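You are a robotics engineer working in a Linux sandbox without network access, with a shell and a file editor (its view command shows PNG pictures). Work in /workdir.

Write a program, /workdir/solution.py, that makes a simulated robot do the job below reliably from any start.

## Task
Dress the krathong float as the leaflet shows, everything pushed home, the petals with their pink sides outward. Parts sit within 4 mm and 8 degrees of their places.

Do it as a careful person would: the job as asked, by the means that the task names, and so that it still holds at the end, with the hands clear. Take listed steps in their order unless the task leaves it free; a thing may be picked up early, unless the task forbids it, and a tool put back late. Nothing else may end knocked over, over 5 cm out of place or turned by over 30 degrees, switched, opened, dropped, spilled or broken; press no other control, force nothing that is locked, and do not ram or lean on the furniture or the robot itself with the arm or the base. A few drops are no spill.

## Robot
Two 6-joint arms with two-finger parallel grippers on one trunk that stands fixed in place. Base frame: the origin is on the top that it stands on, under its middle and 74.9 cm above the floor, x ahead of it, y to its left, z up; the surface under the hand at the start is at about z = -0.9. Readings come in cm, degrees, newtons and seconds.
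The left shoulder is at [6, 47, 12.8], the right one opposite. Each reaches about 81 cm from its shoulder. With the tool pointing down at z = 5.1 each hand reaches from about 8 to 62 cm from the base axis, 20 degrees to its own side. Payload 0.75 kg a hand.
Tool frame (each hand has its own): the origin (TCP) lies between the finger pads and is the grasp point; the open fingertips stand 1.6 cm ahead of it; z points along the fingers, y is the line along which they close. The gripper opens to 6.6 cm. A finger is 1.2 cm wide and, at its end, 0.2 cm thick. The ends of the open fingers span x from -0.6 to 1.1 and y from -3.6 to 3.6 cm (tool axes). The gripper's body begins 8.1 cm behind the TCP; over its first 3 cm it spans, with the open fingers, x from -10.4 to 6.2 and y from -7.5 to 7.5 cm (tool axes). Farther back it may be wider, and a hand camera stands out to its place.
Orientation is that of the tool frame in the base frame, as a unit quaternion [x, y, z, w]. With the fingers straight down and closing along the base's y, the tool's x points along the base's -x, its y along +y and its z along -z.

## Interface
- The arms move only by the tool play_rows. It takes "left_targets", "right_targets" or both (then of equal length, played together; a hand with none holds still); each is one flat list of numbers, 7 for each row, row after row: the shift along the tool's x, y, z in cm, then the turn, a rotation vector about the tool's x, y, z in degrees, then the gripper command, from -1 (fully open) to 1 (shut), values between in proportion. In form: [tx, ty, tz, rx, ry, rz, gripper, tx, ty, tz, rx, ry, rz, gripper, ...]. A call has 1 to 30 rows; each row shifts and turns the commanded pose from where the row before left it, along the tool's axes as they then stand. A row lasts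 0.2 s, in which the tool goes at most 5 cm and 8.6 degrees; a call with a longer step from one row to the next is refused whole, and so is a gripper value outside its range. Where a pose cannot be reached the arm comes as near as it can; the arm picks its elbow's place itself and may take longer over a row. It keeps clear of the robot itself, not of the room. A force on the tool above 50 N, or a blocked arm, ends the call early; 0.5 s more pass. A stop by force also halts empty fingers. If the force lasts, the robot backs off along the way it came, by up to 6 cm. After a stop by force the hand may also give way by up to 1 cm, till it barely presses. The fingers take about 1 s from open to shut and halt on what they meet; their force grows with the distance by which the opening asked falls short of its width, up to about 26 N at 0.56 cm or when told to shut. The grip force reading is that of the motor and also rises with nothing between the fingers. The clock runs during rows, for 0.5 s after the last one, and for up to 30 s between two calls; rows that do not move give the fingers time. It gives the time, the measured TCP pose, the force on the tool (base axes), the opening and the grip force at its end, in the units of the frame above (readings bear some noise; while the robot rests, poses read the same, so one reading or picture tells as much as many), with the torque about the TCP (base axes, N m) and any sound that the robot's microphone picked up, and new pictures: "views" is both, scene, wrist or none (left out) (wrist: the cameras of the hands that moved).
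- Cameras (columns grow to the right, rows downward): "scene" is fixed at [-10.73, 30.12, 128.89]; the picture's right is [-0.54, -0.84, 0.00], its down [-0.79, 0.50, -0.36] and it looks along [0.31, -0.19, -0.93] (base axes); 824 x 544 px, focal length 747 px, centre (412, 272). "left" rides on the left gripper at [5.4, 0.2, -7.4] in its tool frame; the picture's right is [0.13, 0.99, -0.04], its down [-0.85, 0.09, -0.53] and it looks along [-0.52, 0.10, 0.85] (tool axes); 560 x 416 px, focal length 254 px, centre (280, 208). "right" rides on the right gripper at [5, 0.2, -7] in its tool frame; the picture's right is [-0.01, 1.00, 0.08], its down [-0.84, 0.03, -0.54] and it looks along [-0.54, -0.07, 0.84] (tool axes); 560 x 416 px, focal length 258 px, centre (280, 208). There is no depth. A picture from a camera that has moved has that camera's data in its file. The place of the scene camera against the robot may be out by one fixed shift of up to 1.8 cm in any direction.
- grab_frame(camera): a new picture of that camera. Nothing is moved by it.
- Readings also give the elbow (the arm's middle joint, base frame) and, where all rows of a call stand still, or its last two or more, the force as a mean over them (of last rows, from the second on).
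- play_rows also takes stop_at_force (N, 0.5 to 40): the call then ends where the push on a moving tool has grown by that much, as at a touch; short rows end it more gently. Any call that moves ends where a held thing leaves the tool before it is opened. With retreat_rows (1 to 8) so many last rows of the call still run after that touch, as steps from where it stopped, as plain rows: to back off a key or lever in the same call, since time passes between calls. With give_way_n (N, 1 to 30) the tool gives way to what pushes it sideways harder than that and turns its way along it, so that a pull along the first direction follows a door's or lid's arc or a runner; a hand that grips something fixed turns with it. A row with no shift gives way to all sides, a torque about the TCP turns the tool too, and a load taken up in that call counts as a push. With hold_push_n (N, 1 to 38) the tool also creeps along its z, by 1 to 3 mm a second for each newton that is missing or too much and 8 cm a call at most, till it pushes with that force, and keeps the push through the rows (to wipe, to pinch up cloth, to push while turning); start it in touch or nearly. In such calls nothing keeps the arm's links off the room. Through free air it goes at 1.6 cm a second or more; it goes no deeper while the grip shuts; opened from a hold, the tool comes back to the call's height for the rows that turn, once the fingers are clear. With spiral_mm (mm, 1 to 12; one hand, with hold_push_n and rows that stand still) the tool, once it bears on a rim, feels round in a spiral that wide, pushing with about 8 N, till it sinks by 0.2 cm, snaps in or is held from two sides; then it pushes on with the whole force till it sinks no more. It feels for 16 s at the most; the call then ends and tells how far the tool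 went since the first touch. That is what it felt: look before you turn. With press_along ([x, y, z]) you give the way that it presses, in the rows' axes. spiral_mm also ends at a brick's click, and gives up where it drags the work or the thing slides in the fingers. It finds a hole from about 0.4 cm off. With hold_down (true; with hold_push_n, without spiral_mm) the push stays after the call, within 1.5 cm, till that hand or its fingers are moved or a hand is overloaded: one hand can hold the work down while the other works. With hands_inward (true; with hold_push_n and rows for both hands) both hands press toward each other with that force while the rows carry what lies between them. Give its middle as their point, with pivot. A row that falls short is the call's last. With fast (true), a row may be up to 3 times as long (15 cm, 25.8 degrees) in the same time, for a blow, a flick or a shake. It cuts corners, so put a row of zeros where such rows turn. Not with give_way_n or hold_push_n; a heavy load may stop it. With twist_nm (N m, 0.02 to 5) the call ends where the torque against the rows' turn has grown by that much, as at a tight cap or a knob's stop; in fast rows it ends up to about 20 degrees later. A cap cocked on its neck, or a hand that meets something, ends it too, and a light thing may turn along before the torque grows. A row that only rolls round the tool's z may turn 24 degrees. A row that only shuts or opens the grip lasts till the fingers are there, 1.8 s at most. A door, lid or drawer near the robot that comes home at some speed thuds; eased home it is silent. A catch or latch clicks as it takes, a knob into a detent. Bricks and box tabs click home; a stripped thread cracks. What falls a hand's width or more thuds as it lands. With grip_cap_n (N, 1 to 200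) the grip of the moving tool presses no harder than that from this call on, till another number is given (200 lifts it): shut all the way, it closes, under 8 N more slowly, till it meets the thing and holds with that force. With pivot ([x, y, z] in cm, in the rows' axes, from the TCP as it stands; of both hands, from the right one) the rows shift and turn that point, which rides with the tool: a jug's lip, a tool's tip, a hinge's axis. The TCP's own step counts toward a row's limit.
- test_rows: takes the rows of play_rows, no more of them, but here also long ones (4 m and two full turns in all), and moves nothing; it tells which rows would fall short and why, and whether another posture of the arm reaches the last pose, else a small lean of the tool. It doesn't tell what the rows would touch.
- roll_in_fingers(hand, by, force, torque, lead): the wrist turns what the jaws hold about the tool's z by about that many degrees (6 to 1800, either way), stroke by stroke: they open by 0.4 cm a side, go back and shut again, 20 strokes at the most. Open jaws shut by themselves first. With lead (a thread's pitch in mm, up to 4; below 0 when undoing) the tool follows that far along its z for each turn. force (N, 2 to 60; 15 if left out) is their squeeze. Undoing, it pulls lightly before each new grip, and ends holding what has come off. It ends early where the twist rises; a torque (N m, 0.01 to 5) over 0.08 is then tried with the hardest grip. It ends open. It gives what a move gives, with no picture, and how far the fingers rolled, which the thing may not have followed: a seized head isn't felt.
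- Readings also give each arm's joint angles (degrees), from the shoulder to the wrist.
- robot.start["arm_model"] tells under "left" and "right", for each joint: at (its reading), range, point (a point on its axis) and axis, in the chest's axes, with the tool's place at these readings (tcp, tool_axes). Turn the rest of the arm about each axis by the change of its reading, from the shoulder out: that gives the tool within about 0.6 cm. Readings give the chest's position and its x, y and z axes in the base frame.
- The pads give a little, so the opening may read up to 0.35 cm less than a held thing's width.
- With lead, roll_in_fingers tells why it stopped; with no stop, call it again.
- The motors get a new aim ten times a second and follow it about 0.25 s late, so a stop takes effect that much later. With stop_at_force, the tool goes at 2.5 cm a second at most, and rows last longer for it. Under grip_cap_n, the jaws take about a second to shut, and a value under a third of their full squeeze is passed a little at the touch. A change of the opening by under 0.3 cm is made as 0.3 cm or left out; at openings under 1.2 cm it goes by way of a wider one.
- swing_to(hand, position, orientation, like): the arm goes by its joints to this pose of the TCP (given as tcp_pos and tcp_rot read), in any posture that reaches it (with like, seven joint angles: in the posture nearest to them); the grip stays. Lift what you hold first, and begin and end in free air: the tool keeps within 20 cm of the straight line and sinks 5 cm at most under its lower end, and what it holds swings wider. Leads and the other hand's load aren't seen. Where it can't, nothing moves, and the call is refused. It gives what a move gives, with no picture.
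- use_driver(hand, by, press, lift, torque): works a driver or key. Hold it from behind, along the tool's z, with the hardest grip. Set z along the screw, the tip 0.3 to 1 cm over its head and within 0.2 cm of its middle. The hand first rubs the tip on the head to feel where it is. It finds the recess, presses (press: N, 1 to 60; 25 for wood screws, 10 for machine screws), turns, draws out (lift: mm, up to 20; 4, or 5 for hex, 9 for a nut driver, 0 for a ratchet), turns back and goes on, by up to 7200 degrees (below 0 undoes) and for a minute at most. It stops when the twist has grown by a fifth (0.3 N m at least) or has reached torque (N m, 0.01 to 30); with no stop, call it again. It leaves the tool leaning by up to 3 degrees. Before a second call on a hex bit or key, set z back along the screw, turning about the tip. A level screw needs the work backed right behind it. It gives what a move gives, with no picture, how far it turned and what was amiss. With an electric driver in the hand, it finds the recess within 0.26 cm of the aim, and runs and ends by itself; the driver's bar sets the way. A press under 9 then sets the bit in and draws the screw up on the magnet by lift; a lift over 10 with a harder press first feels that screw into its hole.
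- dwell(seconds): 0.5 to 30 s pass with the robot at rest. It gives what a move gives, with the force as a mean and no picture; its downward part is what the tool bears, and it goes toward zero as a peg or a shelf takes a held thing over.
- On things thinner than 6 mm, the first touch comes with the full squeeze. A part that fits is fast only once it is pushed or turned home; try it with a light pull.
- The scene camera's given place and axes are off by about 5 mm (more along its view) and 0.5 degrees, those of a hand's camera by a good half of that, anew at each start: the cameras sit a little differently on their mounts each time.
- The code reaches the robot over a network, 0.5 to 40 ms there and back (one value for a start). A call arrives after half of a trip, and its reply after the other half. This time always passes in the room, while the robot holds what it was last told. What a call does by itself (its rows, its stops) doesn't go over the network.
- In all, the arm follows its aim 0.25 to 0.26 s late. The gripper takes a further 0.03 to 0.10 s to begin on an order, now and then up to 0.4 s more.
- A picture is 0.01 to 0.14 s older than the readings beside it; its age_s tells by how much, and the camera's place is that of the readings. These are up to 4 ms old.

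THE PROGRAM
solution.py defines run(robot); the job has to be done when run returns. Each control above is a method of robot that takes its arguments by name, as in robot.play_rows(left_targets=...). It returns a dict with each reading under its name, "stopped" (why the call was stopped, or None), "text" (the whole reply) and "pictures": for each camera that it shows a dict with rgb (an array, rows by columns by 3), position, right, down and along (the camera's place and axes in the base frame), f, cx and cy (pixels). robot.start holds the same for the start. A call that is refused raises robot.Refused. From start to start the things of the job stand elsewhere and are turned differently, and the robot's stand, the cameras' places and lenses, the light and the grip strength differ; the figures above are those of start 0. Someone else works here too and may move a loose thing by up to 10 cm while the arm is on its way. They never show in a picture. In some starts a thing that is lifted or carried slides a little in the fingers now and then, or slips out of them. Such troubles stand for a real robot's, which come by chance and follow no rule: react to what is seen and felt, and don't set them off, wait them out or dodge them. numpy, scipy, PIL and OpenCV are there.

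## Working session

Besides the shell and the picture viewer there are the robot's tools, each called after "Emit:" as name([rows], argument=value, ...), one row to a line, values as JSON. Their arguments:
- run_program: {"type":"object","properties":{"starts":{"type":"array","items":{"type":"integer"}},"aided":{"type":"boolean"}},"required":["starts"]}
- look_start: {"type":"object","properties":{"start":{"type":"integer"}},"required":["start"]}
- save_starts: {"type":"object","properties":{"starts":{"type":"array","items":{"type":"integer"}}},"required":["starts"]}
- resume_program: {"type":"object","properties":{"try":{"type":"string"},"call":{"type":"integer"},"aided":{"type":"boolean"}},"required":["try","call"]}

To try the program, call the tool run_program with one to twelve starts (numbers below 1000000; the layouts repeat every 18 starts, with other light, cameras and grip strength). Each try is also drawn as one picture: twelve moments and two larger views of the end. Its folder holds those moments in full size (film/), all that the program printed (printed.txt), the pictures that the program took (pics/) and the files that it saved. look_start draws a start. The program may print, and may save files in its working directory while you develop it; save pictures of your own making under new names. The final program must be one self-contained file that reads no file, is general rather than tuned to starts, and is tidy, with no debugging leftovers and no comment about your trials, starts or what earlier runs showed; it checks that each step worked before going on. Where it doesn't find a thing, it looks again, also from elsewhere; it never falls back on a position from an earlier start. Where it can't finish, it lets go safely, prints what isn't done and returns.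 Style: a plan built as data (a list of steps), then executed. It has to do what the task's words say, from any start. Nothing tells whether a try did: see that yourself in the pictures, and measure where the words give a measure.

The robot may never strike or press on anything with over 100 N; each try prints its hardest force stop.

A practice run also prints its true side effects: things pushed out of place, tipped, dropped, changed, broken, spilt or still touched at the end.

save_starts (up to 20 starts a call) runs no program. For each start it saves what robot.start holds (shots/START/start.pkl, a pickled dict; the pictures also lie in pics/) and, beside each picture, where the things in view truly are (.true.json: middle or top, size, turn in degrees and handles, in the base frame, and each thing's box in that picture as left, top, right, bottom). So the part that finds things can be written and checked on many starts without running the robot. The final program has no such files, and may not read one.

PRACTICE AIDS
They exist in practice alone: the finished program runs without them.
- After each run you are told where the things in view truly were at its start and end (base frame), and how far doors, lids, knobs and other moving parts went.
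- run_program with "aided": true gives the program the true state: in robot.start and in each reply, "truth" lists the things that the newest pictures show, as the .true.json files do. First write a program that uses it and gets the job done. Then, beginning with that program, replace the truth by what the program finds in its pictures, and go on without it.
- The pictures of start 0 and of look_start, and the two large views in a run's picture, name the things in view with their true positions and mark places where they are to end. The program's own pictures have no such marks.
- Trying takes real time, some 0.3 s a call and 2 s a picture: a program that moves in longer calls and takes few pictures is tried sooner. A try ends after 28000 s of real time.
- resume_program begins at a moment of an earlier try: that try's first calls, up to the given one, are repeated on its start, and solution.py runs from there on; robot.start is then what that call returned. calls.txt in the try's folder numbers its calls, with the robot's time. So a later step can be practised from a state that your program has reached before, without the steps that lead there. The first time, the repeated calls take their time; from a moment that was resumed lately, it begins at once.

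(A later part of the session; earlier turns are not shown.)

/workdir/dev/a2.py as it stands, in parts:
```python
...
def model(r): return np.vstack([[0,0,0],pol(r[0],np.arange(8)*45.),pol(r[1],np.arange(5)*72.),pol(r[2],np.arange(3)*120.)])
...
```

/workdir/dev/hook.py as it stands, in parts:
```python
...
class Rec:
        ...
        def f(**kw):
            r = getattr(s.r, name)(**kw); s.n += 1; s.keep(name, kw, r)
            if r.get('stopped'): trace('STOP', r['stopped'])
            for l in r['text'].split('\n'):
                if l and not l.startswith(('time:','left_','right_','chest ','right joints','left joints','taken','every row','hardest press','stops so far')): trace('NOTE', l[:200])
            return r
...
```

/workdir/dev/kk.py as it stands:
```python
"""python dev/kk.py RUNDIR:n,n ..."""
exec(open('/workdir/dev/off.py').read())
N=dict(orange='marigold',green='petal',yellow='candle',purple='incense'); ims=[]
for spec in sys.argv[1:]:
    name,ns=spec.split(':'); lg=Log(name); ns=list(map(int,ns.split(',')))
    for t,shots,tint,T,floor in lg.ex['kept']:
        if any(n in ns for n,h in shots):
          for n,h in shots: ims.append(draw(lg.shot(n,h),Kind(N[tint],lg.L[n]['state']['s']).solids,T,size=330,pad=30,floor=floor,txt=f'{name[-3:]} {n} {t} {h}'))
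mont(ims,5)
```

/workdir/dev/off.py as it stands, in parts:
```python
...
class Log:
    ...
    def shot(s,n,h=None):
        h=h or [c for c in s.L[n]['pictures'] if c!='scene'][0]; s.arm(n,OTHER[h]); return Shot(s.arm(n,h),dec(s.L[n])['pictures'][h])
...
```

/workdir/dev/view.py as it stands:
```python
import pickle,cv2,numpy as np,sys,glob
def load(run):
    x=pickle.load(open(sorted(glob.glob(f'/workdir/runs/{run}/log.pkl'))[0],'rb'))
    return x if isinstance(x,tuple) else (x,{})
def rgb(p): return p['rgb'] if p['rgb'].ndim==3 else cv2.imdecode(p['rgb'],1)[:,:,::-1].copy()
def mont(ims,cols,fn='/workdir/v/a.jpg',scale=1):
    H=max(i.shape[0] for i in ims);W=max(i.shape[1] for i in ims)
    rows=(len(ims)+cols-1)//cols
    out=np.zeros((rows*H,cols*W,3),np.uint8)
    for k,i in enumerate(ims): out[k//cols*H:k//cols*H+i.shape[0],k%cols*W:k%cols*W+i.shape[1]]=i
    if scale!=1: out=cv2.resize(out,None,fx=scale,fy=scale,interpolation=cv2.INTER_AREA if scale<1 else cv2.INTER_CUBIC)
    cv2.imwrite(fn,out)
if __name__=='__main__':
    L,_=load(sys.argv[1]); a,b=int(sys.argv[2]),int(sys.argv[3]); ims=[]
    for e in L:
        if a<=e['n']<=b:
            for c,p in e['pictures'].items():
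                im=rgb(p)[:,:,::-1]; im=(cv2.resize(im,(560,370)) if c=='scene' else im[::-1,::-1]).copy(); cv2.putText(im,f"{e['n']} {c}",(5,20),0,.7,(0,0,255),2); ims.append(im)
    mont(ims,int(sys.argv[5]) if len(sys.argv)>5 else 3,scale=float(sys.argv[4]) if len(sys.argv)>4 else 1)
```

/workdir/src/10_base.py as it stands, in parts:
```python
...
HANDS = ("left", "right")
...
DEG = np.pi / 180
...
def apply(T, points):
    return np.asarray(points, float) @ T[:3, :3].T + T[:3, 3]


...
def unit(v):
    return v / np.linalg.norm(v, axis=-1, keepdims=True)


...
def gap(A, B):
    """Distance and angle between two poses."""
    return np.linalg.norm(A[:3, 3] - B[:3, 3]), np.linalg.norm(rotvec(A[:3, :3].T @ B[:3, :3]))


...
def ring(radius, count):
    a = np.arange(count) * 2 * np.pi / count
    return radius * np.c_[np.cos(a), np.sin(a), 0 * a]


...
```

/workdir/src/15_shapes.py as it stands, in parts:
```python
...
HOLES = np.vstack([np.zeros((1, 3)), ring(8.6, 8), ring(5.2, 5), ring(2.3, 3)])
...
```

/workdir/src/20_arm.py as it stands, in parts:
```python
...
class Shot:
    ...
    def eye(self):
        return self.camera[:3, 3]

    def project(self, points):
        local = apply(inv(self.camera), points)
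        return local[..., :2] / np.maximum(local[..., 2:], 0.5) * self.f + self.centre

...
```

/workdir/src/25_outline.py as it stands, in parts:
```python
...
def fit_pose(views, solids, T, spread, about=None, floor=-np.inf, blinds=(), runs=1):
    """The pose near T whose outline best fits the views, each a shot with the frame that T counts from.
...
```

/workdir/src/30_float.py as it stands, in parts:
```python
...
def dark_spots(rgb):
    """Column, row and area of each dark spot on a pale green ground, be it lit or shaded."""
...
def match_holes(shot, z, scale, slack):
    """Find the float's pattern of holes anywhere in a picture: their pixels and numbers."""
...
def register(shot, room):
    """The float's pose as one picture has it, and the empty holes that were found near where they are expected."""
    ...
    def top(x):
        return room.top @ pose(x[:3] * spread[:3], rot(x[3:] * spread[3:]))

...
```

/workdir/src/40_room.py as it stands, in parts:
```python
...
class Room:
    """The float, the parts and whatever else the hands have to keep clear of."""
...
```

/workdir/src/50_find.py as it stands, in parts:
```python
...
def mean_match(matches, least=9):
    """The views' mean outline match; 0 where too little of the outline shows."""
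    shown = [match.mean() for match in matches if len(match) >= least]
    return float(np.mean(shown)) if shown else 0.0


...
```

View /workdir/v/a.jpg

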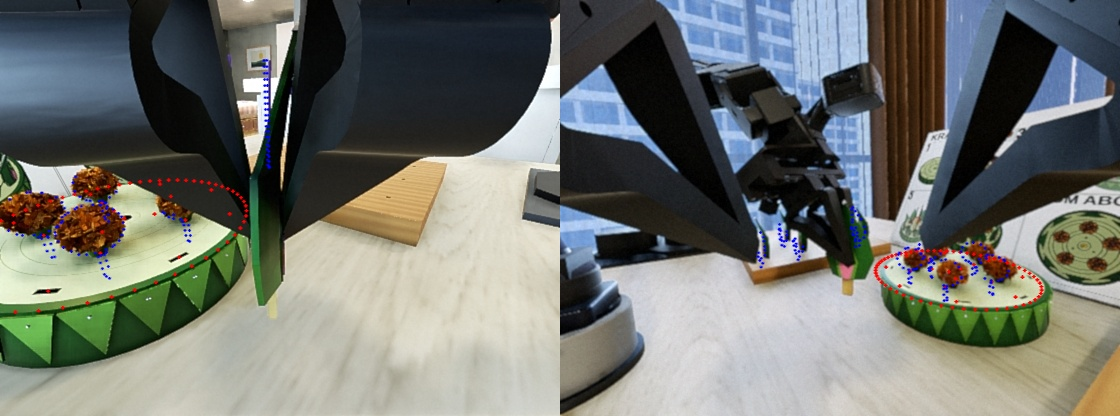

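```bash
cd /workdir && cat > dev/d9.py <<'EOF'
import os,gc; os.environ['OMP_NUM_THREADS']=os.environ['OPENBLAS_NUM_THREADS']='1'
exec(open('/workdir/dev/off.py').read())
def trace(*a): pass
runs=sorted(os.path.basename(d) for p in('018','023') for d in glob.glob(f'/workdir/runs/{p}_start*'))[int(sys.argv[1])::2]
for name in runs:
    lg=sh=E=room=None; gc.collect(); lg=Log(name); out=name[9:]
    E=[e for e in lg.L if e.get('state',{}).get('step')=='refine_arms']; last=max(e['n'] for e in lg.L if e.get('state',{}).get('step')=='learn_arms'); E=[e for e in E if e['n']>last]
    st=[e for e in lg.L if e.get('state',{}).get('step')=='pick'][0]['state']; room=Room(st['top'],st['s'])
    for h in HANDS:
        e=[e for e in E if h in e['pictures']][0]; sh=lg.shot(e['n']); n=len(match_holes(sh,room.top[2,3],room.scale,.8)[1]); t,f=register(sh,room)
        T,m=fit_pose([(sh,np.eye(4))],[room.float],room.top,np.array([.4,.4,.4,1e-6,1e-6,1e-6]),runs=2)
        d=(T-room.top)[:3,3]@sh.camera[:3,:3]; v=sh.eye-room.top[:3,3]
        out+=' | %s q%4d %3d el%2d d%2d holes%3d reg%3d out %5.2f %5.2f %5.2f m%.2f'%(h[0],sh.q[1]/DEG,sh.q[2]/DEG,np.arcsin(unit(v)[2])/DEG,np.linalg.norm(v),n,len(f),*d,mean_match(m))
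    print(out,flush=True)
EOF
(python dev/d9.py 0 & python dev/d9.py 1; wait) 2>&1 | sort -n | tail -30
```

```text
15 | l q  -5 120 el26 d32 holes 15 reg 15 out  0.01  0.04 -0.08 m0.58 | r q -36 150 el20 d36 holes  3 reg  3 out -1.14 -0.17  0.17 m0.49
540 | l q -26 142 el22 d35 holes 16 reg 16 out  0.09 -0.04 -0.02 m0.66 | r q -21 135 el25 d34 holes 16 reg 16 out  0.04  0.07 -0.09 m0.65
543 | l q -11 130 el23 d32 holes 14 reg 14 out  0.03 -0.00 -0.07 m0.66 | r q -29 142 el24 d36 holes 16 reg 16 out  0.09  0.10 -0.17 m0.60
544 | l q -19 136 el22 d35 holes 17 reg 17 out  0.01  0.04 -0.08 m0.65 | r q -23 140 el22 d34 holes 15 reg 15 out  0.07  0.07 -0.11 m0.57
545 | l q -17 131 el26 d34 holes  9 reg  9 out -0.04  0.07 -0.11 m0.62 | r q -30 142 el25 d33 holes 14 reg 14 out -0.05  0.02 -0.02 m0.47
546 | l q -11 128 el23 d33 holes  8 reg  8 out -0.03 -0.03  0.01 m0.64 | r q -29 138 el25 d35 holes 15 reg 15 out  0.09  0.12 -0.17 m0.62
547 | l q -21 135 el25 d34 holes 17 reg 17 out -0.01  0.03 -0.08 m0.66 | r q -30 144 el22 d35 holes 16 reg 15 out  0.13  0.09 -0.19 m0.61
548 | l q -17 131 el25 d35 holes 14 reg 14 out  0.09  0.13 -0.09 m0.62 | r q -28 139 el25 d37 holes 17 reg 16 out  0.10  0.09 -0.18 m0.62
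551 | l q -25 137 el25 d36 holes 13 reg 13 out -0.01  0.10 -0.18 m0.45 | r q -20 134 el25 d35 holes 16 reg 16 out  0.10  0.16 -0.24 m0.52
553 | l q -12 131 el22 d34 holes  7 reg  7 out -0.14 -0.03  0.02 m0.57 | r q -31 147 el19 d38 holes  5 reg  5 out  0.09  0.19 -0.23 m0.56
555 | l q -20 138 el22 d35 holes 13 reg 13 out -0.06  0.00 -0.10 m0.65 | r q -31 144 el22 d35 holes 14 reg 14 out -0.21 -0.13 -0.19 m0.60
556 | l q -24 140 el20 d38 holes 13 reg 14 out  0.11 -0.01 -0.02 m0.61 | r q -24 134 el25 d35 holes 15 reg 15 out  0.00 -0.01 -0.01 m0.59
557 | l q -29 139 el27 d35 holes  6 reg  6 out  0.24 -0.10  0.21 m0.52 | r q -20 133 el26 d34 holes  9 reg  9 out -0.06  0.21 -0.19 m0.50
1006 | l q -29 145 el20 d35 holes  9 reg 10 out -0.03  0.11 -0.16 m0.60 | r q  -8 124 el24 d34 holes 17 reg 16 out  0.09  0.06 -0.09 m0.59
1019 | l q -10 129 el21 d34 holes 15 reg 15 out  0.09 -0.14  0.16 m0.63 | r q -33 147 el24 d32 holes  8 reg  8 out -0.05  0.14 -0.17 m0.56
1020 | l q -20 134 el24 d35 holes 17 reg 16 out -0.07  0.09 -0.18 m0.67 | r q -30 140 el25 d35 holes  6 reg  6 out -0.07 -0.04  0.08 m0.57
1021 | l q -16 133 el23 d35 holes 11 reg 11 out  0.10 -0.03  0.06 m0.59 | r q -28 141 el23 d36 holes 11 reg 11 out  0.05  0.07 -0.08 m0.54
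1024 | l q -23 138 el21 d36 holes 15 reg 15 out -0.04  0.06 -0.08 m0.59 | r q -25 137 el22 d36 holes 12 reg 12 out  0.02  0.06 -0.07 m0.55
1041 | l q -10 125 el26 d35 holes 15 reg 15 out -0.12  0.12 -0.19 m0.62 | r q -31 145 el22 d34 holes 15 reg 15 out -0.07  0.05 -0.15 m0.69
1045 | l q -24 141 el22 d35 holes 11 reg 11 out  0.07  0.02  0.00 m0.65 | r q -25 139 el24 d35 holes 16 reg 16 out  0.07  0.13 -0.18 m0.58
1053 | l q -20 131 el26 d34 holes 15 reg 15 out -0.03  0.08 -0.11 m0.64 | r q -31 142 el24 d35 holes  5 reg  5 out  0.01  0.09 -0.07 m0.54
1055 | l q -11 127 el23 d35 holes  9 reg  9 out -0.04  0.09 -0.16 m0.60 | r q -34 146 el25 d32 holes  8 reg  8 out -0.11  0.06 -0.16 m0.54
1056 | l q -13 129 el23 d33 holes  9 reg  9 out -0.04  0.08 -0.07 m0.58 | r q -31 143 el22 d35 holes 15 reg 15 out  0.06  0.08 -0.12 m0.62
1059 | l q -12 128 el24 d34 holes  4 reg  4 out  0.20 -0.25  0.34 m0.54 | r q -34 146 el25 d35 holes 14 reg 14 out -0.05  0.07 -0.14 m0.64
```

```bash
cd /workdir && cat > dev/d10.py <<'EOF'
exec(open('/workdir/dev/off.py').read())
lg=Log('023_start15'); st=lg.L[371]['state']; room=Room(st['top'],st['s']); a=lg.arms['right']; print(a.model.limits/DEG)
for e in lg.L:
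    if 'right' in e['pictures'] and e['n']>80 and (e['n']<108 or (e['state']['step']=='gauge' and e['n']<700)):
        sh=lg.shot(e['n'],'right'); room.top=e['state']['top'] if e['n']>108 else lg.L[112].get('state',st)['top']
        T,m=fit_pose([(sh,np.eye(4))],[room.float],room.top,np.array([.4,.4,.4,1e-6,1e-6,1e-6]),runs=2)
        print(e['n'],(sh.q/DEG).round(),(T-room.top)[:3,3]@sh.camera[:3,:3],e['right_contact_force'],round(gap(sh.rest,np.eye(4))[1]/DEG,2))
EOF
python dev/d10.py
```

```text
[[-175.  175.]
 [-104.   70.]
 [   2.  178.]
 [-175.  175.]
 [-105.  126.]
 [-175.  175.]]
89 [ 66. -37. 151.  -1.  18.   4.] [-1.14 -0.17  0.17] [5.4, 7.8, 0.9] 0.08
91 [ 72.  -3. 115. -25.  40.  50.] [ 0.02  0.09 -0.1 ] [-2.0, -9.1, -1.7] 0.04
93 [ 73.   3. 122. -35.  29.  62.] [ 0.04  0.11 -0.12] [-0.3, 0.1, 4.3] 0.11
95 [ 35.  25.  83.  26.  66. -82.] [-0.04  0.05 -0.19] [-9.5, -7.1, -2.2] 0.1
97 [ 39.  10.  96.  15.  57. -44.] [ 0.01  0.07 -0.2 ] [9.6, 7.0, 0.6] 0.08
99 [ 36.   5. 125.  66.  23. -88.] [ 0.03  0.15 -0.07] [8.0, 5.8, -3.9] 0.09
101 [ 51.  11. 110.   0.  27.   2.] [ 0.01  0.04 -0.22] [-5.0, -7.3, 0.4] 0.04
103 [ 65.   6. 125. -69.  23.  95.] [ 0.05  0.85 -0.52] [3.5, 8.7, -2.8] 0.1
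105 [ 62.   9.  97. -16.  56.  51.] [ 0.01  0.07 -0.17] [-5.3, -8.3, -2.1] 0.02
107 [ 72.  24.  88. -38.  64.  99.] [-0.02 -0.1  -0.3 ] [-4.0, -10.6, -1.2] 0.03
128 [ 73.   3. 122. -36.  29.  64.] [-0.09  0.    0.08] [0.1, 0.5, 3.7] 0.09
171 [ 73.   3. 122. -35.  29.  63.] [ 0.08  0.12 -0.1 ] [0.5, 0.4, 3.9] 0.04
217 [ 72.   3. 122. -33.  30.  61.] [-0.13 -0.04  0.13] [-2.9, -8.6, 0.7] 0.05
271 [ 73.   3. 122. -34.  29.  62.] [-0.14  0.05  0.21] [-2.6, -6.9, 1.7] 0.07
323 [ 73.   3. 122. -35.  29.  63.] [-0.14  0.01  0.18] [-0.1, -0.8, 3.6] 0.05
371 [ 67. -37. 151.  -2.  18.   5.] [-0.73  0.12 -0.24] [2.6, 6.3, 0.5] 0.07
619 [ 66. -36. 150.  -2.  18.   5.] [-0.8   0.1  -0.22] [3.2, 7.8, 1.9] 0.11
```

```bash
cd /workdir && cat > dev/d11.py <<'EOF'
exec(open('/workdir/dev/off.py').read())
lg=Log('023_start15'); st=[e for e in lg.L if e.get('state',{}).get('step')=='pick'][0]['state']; room=Room(st['top'],st['s']); ims=[]
for n in (89,93,99):
    sh=lg.shot(n); px=sh.project(apply(room.top,np.vstack([HOLES,ring(10,40)])*room.scale)); c=px.mean(0).round(); K=3
    im=cv2.resize(cv2.getRectSubPix(sh.rgb,(201,121),tuple(c)),None,fx=K,fy=K,interpolation=cv2.INTER_CUBIC)[:,:,::-1].copy(); f=lambda p:tuple((((p-c+[100.5,60.5])*K-.5)*16).astype(int).tolist())
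    for p in px: cv2.circle(im,f(p),20,(0,0,255),-1,cv2.LINE_AA,4)
    for p in dark_spots(sh.rgb): cv2.circle(im,f(p[:2]),160,(255,0,0),1,cv2.LINE_AA,4)
    ims.append(im[::-1,::-1]); register(sh,room)
mont(ims,3)
EOF
python dev/d11.py
```

```text
register [7 8 0] [ 6.1  -5.79  0.33 -0.05 -0.02 -0.63] 0.16
register [ 6  5  7  4  0 11] [ 0.23  0.09  0.26 -0.04 -0.   -0.04] 0.17
register [ 6  7 12  5 13  8  0 11] [ 0.38  0.49  0.76 -0.04 -0.01 -0.03] 0.26
```

View /workdir/v/a.jpg

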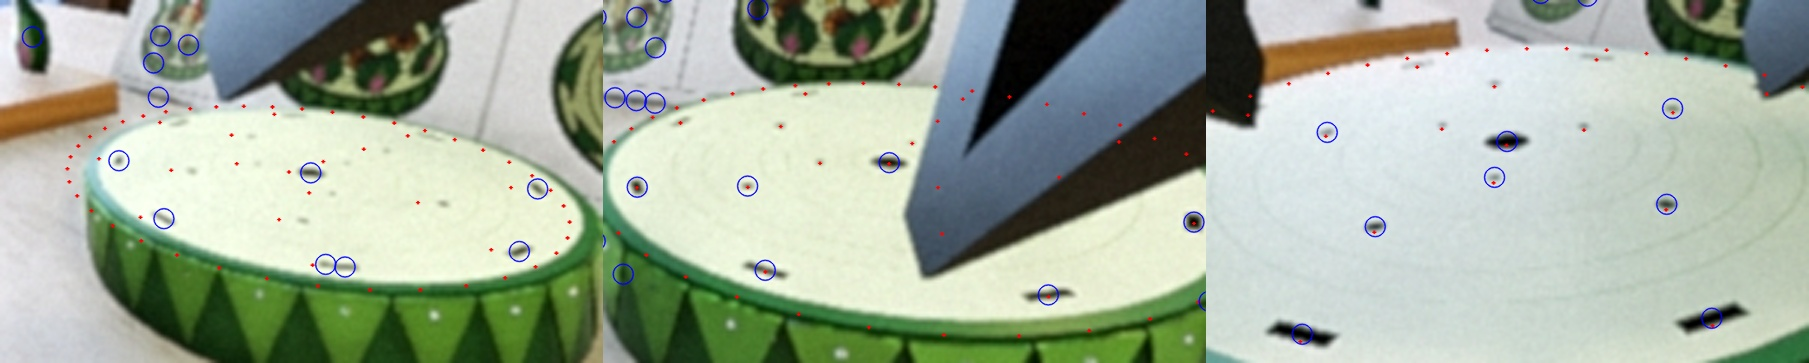

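```bash
cd /workdir && grep -v creep runs/023_start1055/trace.txt | awk '/STEP pick/{p=1} p' | grep -v -E "register|seated|stand|shift" | head -48 | cut -c1-150; grep -E " cal |stage mari" runs/023_start1055/trace.txt | cut -c1-200
```

```text
109 297 STEP pick
112 314 part marigold None [ 0.1  -0.07  0.01] [ 0.08 -0.05  0.  ] [0.42]
116 320 grip 2.83
122 325 STEP gauge
127 337 gauge marigold [2.05 0.04 3.73] [ 0.21  0.02 -0.31] [-0.54  2.65  2.32] [0.36 0.52] 2.6 1
127 337 STEP insert
131 344 hover [ 0.01  0.   -0.02] [0.49 0.53] 2.6
139 351 entered [-0.28  0.09 -0.24] [11.88  0.5  90.  ]
144 354 SUNK marigold 10 0 1.85
146 356 STEP release
149 360 part marigold 10 [-0.   -0.02  0.06] [ 0.4  -0.09  0.  ] [0.64]
149 360 STEP pick
152 368 part marigold None [-0.23 -0.15  0.03] [ 0.09  0.02 -0.  ] [0.45]
156 374 grip 2.71
162 379 STEP gauge
166 385 gauge marigold [ 1.91 -0.03  3.79] [ 0.12 -0.03 -0.25] [1.3  1.84 0.64] [0.42 0.54] 2.65 1
166 385 STEP insert
170 393 hover [-0.01  0.   -0.01] [0.49 0.54] 2.65
177 398 MISS marigold 9 0 -0.09
189 412 gauge marigold [ 1.56 -0.05  3.77] [-0.35 -0.02 -0.01] [ 0.09 -6.93 -0.45] [0.43 0.54] 2.65 1
193 420 hover [0.01 0.02 0.04] [0.39 0.52] 2.65
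198 424 MISS marigold 9 1 -0.24
209 433 hover [0.05 0.02 0.19] [0.46 0.46] 2.65
215 438 MISS marigold 9 2 -0.14
224 446 hover [-0.07  0.   -0.09] [0.37 0.5 ] 2.65
236 457 MISS marigold 9 3 -0.14
247 470 gauge marigold [ 1.09 -0.05  4.05] [-0.46 -0.02  0.21] [ 1.5  -7.36  1.03] [0.45 0.47] 2.6 1
251 479 hover [-0.01  0.   -0.06] [0.4  0.49] 2.6
258 485 MISS marigold 9 4 -0.12
267 493 hover [-0.16  0.17  0.11] [0.44 0.46] 2.6
271 501 gauge marigold [ 0.96 -0.29  4.08] [-0.12 -0.25  0.06] [ 3.27 -1.22 -0.37] [0.43 0.4 ] 2.6 1
275 511 hover [ 0.04 -0.08  0.02] [0.47 0.4 ] 2.6
282 517 MISS marigold 9 6 -0.02
292 531 gauge marigold [ 0.9  -0.31  4.06] [-0.09  0.02 -0.03] [-0.5  -1.93  0.35] [0.44 0.42] 2.6 1
296 541 hover [ 0.03 -0.04  0.03] [0.45 0.42] 2.6
302 546 MISS marigold 9 7 -0.04
310 553 hover [ 0.01 -0.03  0.01] [0.46 0.42] 2.6
316 557 MISS marigold 9 8 -0.04
320 560 TROUBLE the marigold won't go home
320 560 STEP wake
322 562 STEP inspect_float
330 585 locate [35.38 -7.15  3.  ] 0.0 24.35 0.45
330 585 STEP choose_stations
330 585 STEP draw_float
342 605 drawn [-2.92  0.9   0.26] [ 11.7 -16.6   8.2]
351 612 STEP wake
353 613 STEP inspect_float
359 628 locate [33.47 -6.41  3.  ] -1.0 20.99 0.44
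46 106 cal [35.33 -7.14  3.13] -7.62 96.86 0.11 16 [1.6, 1.7]
109 297 cal [35.28 -7.08  3.  ] -7.43 97.76 0.2 33 [2.3, 1.9]
109 297 stage marigold 10.89 [('r', None, 10, 4.5, 25), ('r', None, 9, 4.5, 25), ('r', None, 11, 4.5, 25), ('r', None, 12, 4.5, 25), ('r', None, 13, 4.5, 25)]
```

```bash
cd /workdir && python dev/kk.py 023_start1055:166,170,247; grep -E "sight|station " runs/023_start1055/trace.txt | tail -n +17 | head -22 | awk '{printf "%s; ", $0}' | sed 's/sight //g' | cut -c1-700; echo; grep -E "register|shift" runs/023_start1055/trace.txt | head -20 | cut -c1-120; grep -E "^17[0-9] " runs/023_start1055/trace.txt | grep creep
```

```text
65 168 station left 2.13 [20.33 -4.14  8.25]; 65 168 station right 2.22 [20.33 -7.14  8.25]; 67 185 left 9; 70 196 left 15; 72 198 left 8; 74 205 left 15; 76 209 left 16; 78 214 left 15; 80 219 left 14; 82 224 left 15; 84 230 left 16; 86 234 left 16; 90 249 right 8; 92 254 right 13; 94 256 right 8; 96 263 right 14; 98 266 right 17; 100 271 right 13; 102 277 right 14; 104 283 right 14; 106 288 right 16; 108 292 right 16; 

131 344 register [ 9  1 10  3  2] [-0.33 -0.18  0.49 -0.1  -0.04 -0.15] 0.43
131 344 shift [0. 0.]
149 360 register [ 0 11 14 15  4  9  1  3  2] [ 0.61  0.95  0.61 -0.03  0.02  0.11] 0.35
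170 393 register [12 16  1  9  0 14  5 15 11  4] [ 0.55  0.93  0.27 -0.09  0.07  0.16] 0.41
170 393 shift [0. 0.]
193 420 register [12 16  1  9  0 14  5 15 11  4] [ 0.06  0.11  0.18 -0.07  0.07 -0.  ] 0.34
193 420 shift [0. 0.]
209 433 register [12 16  1  9  0 14  5 15 11  4] [-0.48 -0.    0.19 -0.09  0.06 -0.02] 0.43
209 433 shift [0. 0.]
224 446 register [12 16  1  9  0 14  5 15 11  4] [ 0.06 -0.1   0.44 -0.07  0.07 -0.02] 0.54
224 446 shift [0.1 0. ]
251 479 register [12 16  1  9  0 14  5 15 11] [ 0.08  0.15  0.25 -0.04  0.04 -0.03] 0.31
251 479 shift [-0.15  0.  ]
275 511 register [13 12 16  1  0  9 14  5 15 11] [ 0.07 -0.    0.15 -0.08  0.03  0.04] 0.51
275 511 shift [0.15 0.  ]
296 541 register [13 12 16  1  0  9 14  5 15 11] [-0.06 -0.1   0.19 -0.06  0.02 -0.02] 0.45
296 541 shift [-0.1  0.1]
310 553 register [13 12 16  1  0  9  5 14 15 11] [-0.02  0.26  0.24 -0.07  0.03  0.04] 0.49
310 553 shift [-0.05 -0.15]
171 394 creep -0.62 [0.12 0.05 2.15] [-0.1 -0.1  2.4] 2.65
172 395 creep -0.6 [ 0.01 -0.    1.56] [2.9 1.6 4. ] 2.65
173 395 creep -0.6 [-0.    0.    1.04] [2.1 1.6 3.5] 2.65
174 396 creep -0.34 [0.02 0.02 0.69] [1.1 1.3 3.8] 2.65
175 397 creep -0.34 [-0.02  0.02  0.36] [2.5 2.  4.2] 2.65
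176 398 creep -0.35 [-0.01  0.09  0.13] [2.8 2.2 6.9] 2.65
177 398 creep -0.35 [0.07 0.19 0.09] [-0.2  1.6  8.1] 2.67
178 399 creep 0.37 [-0.02 -0.18 -0.01] [-3.5 -3.7  4.8] 2.67
179 400 creep 0.15 [ 0.01 -0.02  0.01] [3.3 3.2 7.8] 2.65
```

View /workdir/v/a.jpg

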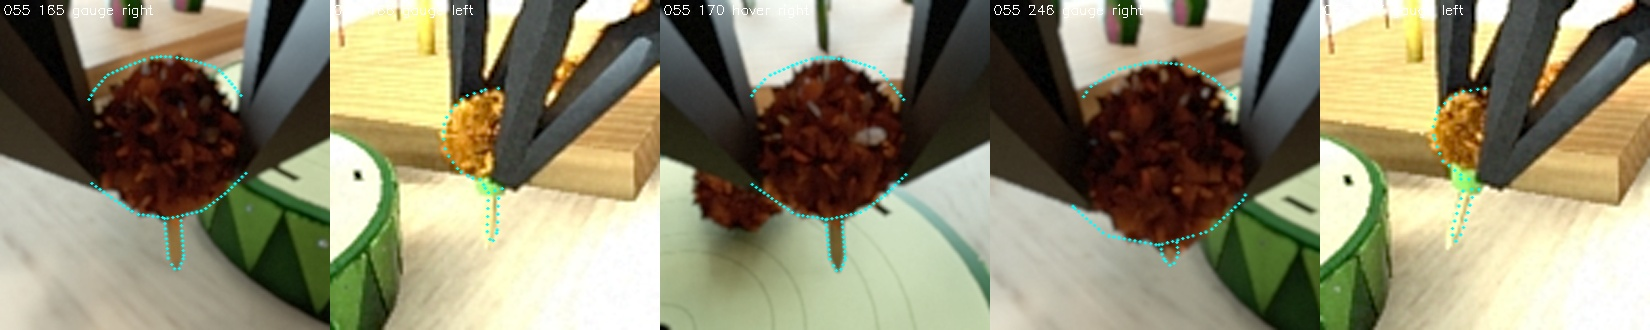

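```bash
cd /workdir && cat > dev/s7.py <<'EOF'
import re,glob,sys,numpy as np
for f in sorted(glob.glob('/workdir/runs/018_start*/trace.txt')+glob.glob('/workdir/runs/023_start*/trace.txt')):
    out={}; 
    for l in open(f):
        w=l.split()
        if len(w)<3: continue
        if w[2]=='cal': s=float(l.split(']')[1].split()[1])/100
        if w[2] in('SUNK','MISS') and w[3]!='petal':
            d=float(w[6])-(2.03*s if w[2]=='SUNK' else 0); out.setdefault(w[3][0],[]).append(('%d' if w[2]=='SUNK' else '(%d)')%round(d*100))
    print(f.split('/')[-2][9:],' | '.join(k+' '+' '.join(v[:9]) for k,v in out.items()))
EOF
python dev/s7.py
```

```text
540 m -8 -4 -8 (126) -8 -6 | c 1 | i -9 3 -2
543 m 1 -4 1 3 1 | c 6 | i 3 1 0
544 m 7 3 -4 -2 -2 | c 1 | i 1 8 -4
545 m -6 -13 -11 -13 -9 | c 4 | i -13 -9 (67) -7
546 m -1 -2 -1 -6 5 | c -2 | i -4 10 -8
547 m -4 0 4 -6 1 | c 14 | i 3 12 4
548 m 2 -3 -1 -8 6 | c 7 | i (-5) 9 -3 -1
551 m 30 4 -1 3 6 | c 15 | i 6 1 3
553 m 8 3 7 7 -3 | c 8 | i (-13) -9 -8 -4
555 m 6 -4 -4 4 (1) -6 | c 5 | i (-5) (-20) (-6) 3 (-4) -16 -6
556 m 5 -6 (-8) -11 -10 -7 | c 3 | i (-2) 8 -12 (-2) (-8) 10
557 m 6 -28 -6 -1 -1 | c 22 | i -19 18 (-4) (114) 2
1006 m 0 0 -6 -4 4 | c 9 | i 4 0 -7 -16 8
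1019 m 1 -1 -10 -7 1 | c 10 | i 9 13 12
1020 m -4 -1 -1 -1 -1 | c 3 | i 7 -1 3
1021 m -4 -2 -9 -8 4 | c 5 | i -3 -4 -2
1024 m 8 -3 4 -7 14 | c 4 | i -18 2 -1
1041 m 0 2 -3 -37 1 | c 2 | i 13 12 17
1045 m -4 2 -3 0 -7 | c 11 | i 12 12 7
1053 m -5 2 -6 -8 3 | c 6 | i -11 -14 -5
1055 m -13 (-9) (-24) (-14) (-14) (-12) (-2) (-4) (-4)
1056 m -4 -4 -6 -3 -4 | c 9 | i -1 14 12
1059 m -3 -4 -2 0 -1 | c 7 | i 4 0 -1
15 m 6 1 -5 2 -3
```

```bash
cd /workdir; cat > dev/s8.py <<'EOF'
import re,glob,sys,numpy as np
for f in sorted(sum([glob.glob(f'/workdir/runs/{r}_start*/trace.txt') for r in sys.argv[1:]],[])):
    seq=[]; out=[]
    for l in open(f):
        w=l.split()
        if len(w)<3: continue
        if w[2]=='shift': s=(np.array(re.findall(r'\[([^\]]*)\]',l)[0].split(),float)*100).round().astype(int)
        if w[2] in('SUNK','MISS'):
            seq.append('%d,%d:%s'%(*s,round(float(w[6])*100) if w[2]=='MISS' else 'OK%d'%(round(float(w[6])*100))))
            if w[2]=='SUNK':
                if len(seq)>1: out.append(w[3][0]+w[4]+' '+' '.join(seq))
                seq=[]
    if out: print(f.split('/')[-2][9:],' | '.join(out))
EOF
python dev/s8.py 017 018 023 | cut -c1-330; grep -v creep runs/023_start1020/trace.txt | grep -E "stage petal|MISS|SUNK|TROUBLE|seated marigold|locate" | cut -c1-260 | sed -n 6,60p
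```

```text
361 p5 0,0:-12 0,0:OK174 | p6 0,0:-1 0,0:77 0,0:OK174 | p8 0,0:-2 0,0:OK179 | c0 0,0:77 0,0:OK192
363 m9 0,0:-7 0,0:OK184 | p7 0,0:-2 0,0:OK193 | p3 0,0:-4 0,0:OK185 | c0 0,0:103 0,0:OK197 | i14 0,0:6 0,0:OK205 | i15 0,0:-3 0,0:OK199
365 p4 0,0:107 0,0:OK188
366 i14 0,0:0 0,0:OK202
372 p3 0,0:45 0,0:73 0,0:45 10,0:4 -15,0:OK191 | i14 0,0:0 0,0:OK194
374 i14 0,0:81 0,0:OK193
375 p2 0,0:13 0,0:OK199 | p5 0,0:7 0,0:8 0,0:11 10,0:14 -15,0:OK190 | c0 0,0:76 0,0:95 -15,0:99 15,0:67 0,-10:102 0,15:OK194
540 m12 0,0:126 0,0:OK193 | p5 0,0:8 0,0:OK191 | p2 0,0:16 0,0:-9 0,0:4 10,0:OK193
545 p7 0,0:3 0,0:OK189 | i16 0,0:67 0,0:OK191
548 p4 0,0:-3 0,0:OK178 | i14 0,0:-5 0,0:OK198
551 p5 0,0:-3 0,0:OK193 | p1 0,0:74 0,0:OK196
553 i14 0,0:-13 0,0:OK180
555 m12 0,0:1 0,0:OK182 | p5 0,0:14 0,0:OK204 | p3 0,0:70 0,0:271 0,0:16 10,0:33 -15,0:93 15,0:88 -10,5:OK197 | i14 0,0:-5 0,0:-20 -15,0:-6 15,0:OK191 | i15 15,0:-4 5,0:OK172
556 m11 0,0:-8 0,0:OK187 | p1 0,0:-6 0,0:OK192 | i15 0,0:-2 0,0:OK206 | i16 0,0:-2 0,0:-8 0,0:OK208
557 i16 0,0:-4 0,0:114 0,0:OK194
1019 p2 0,0:-9 0,0:OK185 | p3 0,0:-5 0,0:OK189
1020 p7 0,0:105 0,0:65 -15,0:-21 15,0:OK162 | p8 15,0:96 5,0:-6 15,0:-7 -10,0:-6 20,0:264 0,5:OK191
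1024 p8 0,0:-9 0,0:OK195 | p6 0,0:-11 0,0:OK187
1041 p5 0,0:-3 0,0:-5 -15,0:OK185
1053 p7 0,0:-2 0,0:OK182
1056 p5 0,0:14 0,0:OK187
1059 p6 0,0:-6 0,0:OK184
316 565 SUNK marigold 12 0 1.95
365 637 SUNK petal 5 0 1.85
422 708 SUNK petal 1 0 1.8
479 779 SUNK petal 2 0 1.83
536 850 SUNK petal 3 0 1.86
581 917 MISS petal 7 0 1.05
610 956 MISS petal 7 1 0.65
637 994 MISS petal 7 2 -0.21
659 1011 SUNK petal 7 3 1.62
721 1095 SUNK petal 5 0 1.87
777 1179 MISS petal 8 0 0.96
801 1208 MISS petal 8 1 -0.06
824 1228 MISS petal 8 2 -0.07
851 1252 MISS petal 8 3 -0.06
890 1306 MISS petal 8 5 2.64
909 1333 TROUBLE the float is not where it was
918 1357 locate [37.27 -5.86  3.49] 0.0 7.9 0.55
918 1357 seated marigold 9 True [-0.04  0.02  0.12] 0.83 0.69
918 1357 seated marigold 10 True [-0.08 -0.03 -0.07] 0.65 0.61
918 1357 seated marigold 11 True [ 0.01 -0.03 -0.02] 0.61 0.7
918 1357 seated marigold 12 True [-0.01  0.01 -0.05] 0.62 0.71
918 1357 seated marigold 13 True [-0.08  0.11  0.4 ] 1.59 0.66
918 1357 stage petal 9.52 [('r', None, 8, 8.0, 24), ('l', None, 6, 5.2, 35), ('l', None, 5, 5.2, 35), ('l', None, 4, 7.6, 19)]
954 1410 SUNK petal 8 0 1.91
1014 1499 SUNK petal 6 0 1.83
1060 1564 SUNK petal 5 0 1.83
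1114 1633 SUNK petal 4 0 1.9
1160 1700 SUNK candle 0 0 1.99
1205 1760 SUNK incense 14 0 2.03
1248 1816 SUNK incense 15 0 1.95
1306 1884 SUNK incense 16 0 1.99
1317 1908 locate [37.37 -5.82  3.49] 0.0 0.0 0.44
1317 1908 seated marigold 9 True [-0.07  0.06  0.14] 0.93 0.45
1317 1908 seated marigold 10 True [ 0.07  0.02 -0.12] 1.23 0.52
1317 1908 seated marigold 11 True [ 0.03  0.02 -0.15] 0.56 0.55
1317 1908 seated marigold 12 True [-0.03  0.   -0.07] 0.18 0.55
1317 1908 seated marigold 13 True [0.05 0.31 0.56] 2.55 0.48
```

```bash
cd /workdir && awk '$1>=545 && $1<=612 || $1>=735 && $1<=909' runs/023_start1020/trace.txt | grep -v -E "creep|shift|STEP" | cut -c1-140; grep "stage petal" runs/023_start1020/trace.txt | head -1 | cut -c1-330;  awk '$1>=872 && $1<=895' runs/023_start1020/trace.txt | grep creep; python dev/kk.py 023_start1020:581,610,777,789,864,865,866,867,868,869,870,871,872,873,874,875,876,877,878,879,880,881,882,883,884,885
```

```text
547 872 register [ 6  0 15  4  8 14] [ 0.17  0.26  0.12 -0.    0.06 -0.01] 0.23
547 872 part petal 5 [-0.01 -0.06  0.  ] [-0.37  0.3   0.25] [0.48 0.31]
552 878 grip 0.8
567 898 gauge petal [2.17 0.63 6.89] [ 0.07 -0.5  -0.05] [ 4.98  0.94 -2.12] [0.43 0.64] 0.8 1
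572 910 hover [ 0.02 -0.05  0.01] [0.51 0.64] 0.8
572 910 register [14  0  7 15 16  6  5] [-0.1   0.43  0.14  0.01  0.03  0.08] 0.15
581 917 entered [-0.05 -1.46 -0.14] [ 12.47   0.48 141.  ]
581 917 MISS petal 7 0 1.05
592 933 gauge petal [2.11 0.63 6.95] [-0.07  0.02  0.05] [-0.08 -0.67  0.24] [0.4  0.61] 0.8 1
597 945 hover [ 0.04 -0.05  0.01] [0.46 0.61] 0.8
597 945 register [14  0  7 15 16  6  5] [-1.06 -0.33  0.21 -0.02  0.03 -0.55] 0.18
610 956 entered [-0.05 -1.11 -0.1 ] [  9.51   0.45 142.  ]
610 956 MISS petal 7 1 0.65
737 1127 grip 0.78
751 1150 gauge petal [ 2.17 -1.36  7.19] [ 0.02 -0.21 -0.11] [ 1.89  0.31 -0.09] [0.48 0.66] 0.78 1
755 1159 hover [-0.    0.05 -0.04] [0.39 0.67] 0.78
755 1159 register [16  0  8 15 14] [-0.4  -1.    0.3   0.02 -0.02  0.42] 0.22
777 1179 entered [ 0.36  0.84 -0.5 ] [ 11.13   0.44 168.  ]
777 1179 MISS petal 8 0 0.96
790 1194 gauge petal [ 2.1  -1.27  7.24] [-0.07  0.06  0.07] [-1.06 -1.31  0.88] [0.49 0.67] 0.78 1
794 1203 hover [ 0.05  0.07 -0.05] [0.37 0.65] 0.75
794 1203 register [16  0  8 15 14] [-1.38 -1.41  0.05  0.04  0.02 -0.89] 0.19
801 1208 MISS petal 8 1 -0.06
810 1216 hover [ 0.05 -0.   -0.03] [0.37 0.65] 0.75
810 1216 register [16  0  8 15 14] [-0.13 -0.17  0.31  0.01  0.01  0.03] 0.17
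824 1228 MISS petal 8 2 -0.07
832 1235 hover [ 0.02  0.   -0.01] [0.38 0.66] 0.75
832 1235 register [16  0  8 15 14] [ 0.11  0.1   0.06 -0.01  0.01 -0.16] 0.2
851 1252 MISS petal 8 3 -0.06
862 1266 gauge petal [ 1.68 -1.31  7.4 ] [-0.48 -0.07  0.2 ] [ 0.61 -4.62 -0.87] [0.49 0.66] 0.75 1
866 1275 hover [ 0.5  -0.79  0.03] [0.44 0.66] 0.62
871 1285 gauge petal [ 1.67 -2.18  7.57] [-0.02 -0.87  0.17] [ 7.98 -1.36 -0.49] [0.5 0.7] 0.62 1
875 1294 hover [-0.03 -0.06  0.01] [0.41 0.69] 0.6
875 1294 register [16  0  8 15 14] [ 0.34 -0.21 -0.   -0.01 -0.01 -0.08] 0.19
885 1302 entered [ 0.67  0.01 -0.05] [  6.37   0.3  147.  ]
890 1306 MISS petal 8 5 2.64
905 1323 gauge petal [ 1.59 -2.29  7.52] [-0.07 -0.08 -0.06] [ 0.94  0.03 -1.51] [0.5  0.68] 0.6 1
909 1333 hover [ 0.06 -0.1  -0.02] [0.4  0.68] 0.6
909 1333 TROUBLE the float is not where it was
104 292 stage petal 25.38 [('l', None, 5, 5.2, 35), ('l', None, 1, 5.2, 35), ('l', None, 2, 5.2, 35), ('l', None, 3, 5.2, 35), ('r', 5, 7, 7.6, 19), ('l', None, 5, 5.2, 35), ('r', 5, 8, 7.6, 19), ('l', None, 6, 5.2, 35), ('l', None, 5, 5.2, 35), ('l', None, 4, 7.6, 19)]
876 1295 creep -0.63 [0.03 0.09 2.19] [2.1 2.  4.4] 0.6
877 1296 creep -0.61 [ 0.03 -0.01  1.69] [2.4 1.5 3.7] 0.6
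878 1297 creep -0.45 [ 0.08 -0.    1.21] [3.  2.4 3.7] 0.6
879 1297 creep -0.43 [ 0.05 -0.02  0.78] [2.6 0.5 4.9] 0.6
880 1298 creep -0.43 [-0.01 -0.06  0.31] [3.  1.4 3.4] 0.6
881 1299 creep -0.35 [ 0.03 -0.03  0.01] [2.3 0.6 4.9] 0.6
882 1300 creep -0.35 [ 0.02  0.14 -0.02] [2.8 2.1 7.9] 0.6
883 1300 creep -0.35 [-0.35  0.52 -0.31] [3.3 3.5 4.6] 0.62
884 1301 creep -0.35 [-0.06 -0.17 -1.12] [-5.3 -1.9  2.6] 0.6
886 1303 creep -0.35 [ 0.01 -0.03 -1.2 ] [-0.6  0.8  5.1] 0.6
887 1304 creep -0.35 [ 0.01  0.02 -1.43] [1.3 3.2 6.6] 0.6
888 1304 creep -0.35 [ 0.05  0.04 -1.76] [1.6 4.4 6.7] 0.6
889 1305 creep -0.35 [ 0.04  0.11 -2.02] [0.7 3.3 7.4] 0.6
890 1306 creep -0.35 [ 0.2  -0.28 -2.64] [2.5 1.1 3.5] 0.62
891 1306 creep 0.65 [-0.11 -0.23 -0.02] [-5.  -2.2 -1. ] 0.62
892 1307 creep 0.65 [-0.23 -0.37  0.23] [-8.1 -6.2 -1.4] 0.62
893 1308 creep 0.65 [-0.08 -0.18  0.59] [-6.9 -6.2 -1.6] 0.62
894 1309 creep 0.65 [ 0.07 -0.14  1.17] [-6.5 -6.6 -3.5] 0.62
895 1309 creep 0.65 [ 0.01 -0.16  1.42] [-5.7 -5.2 -3.7] 0.62
```

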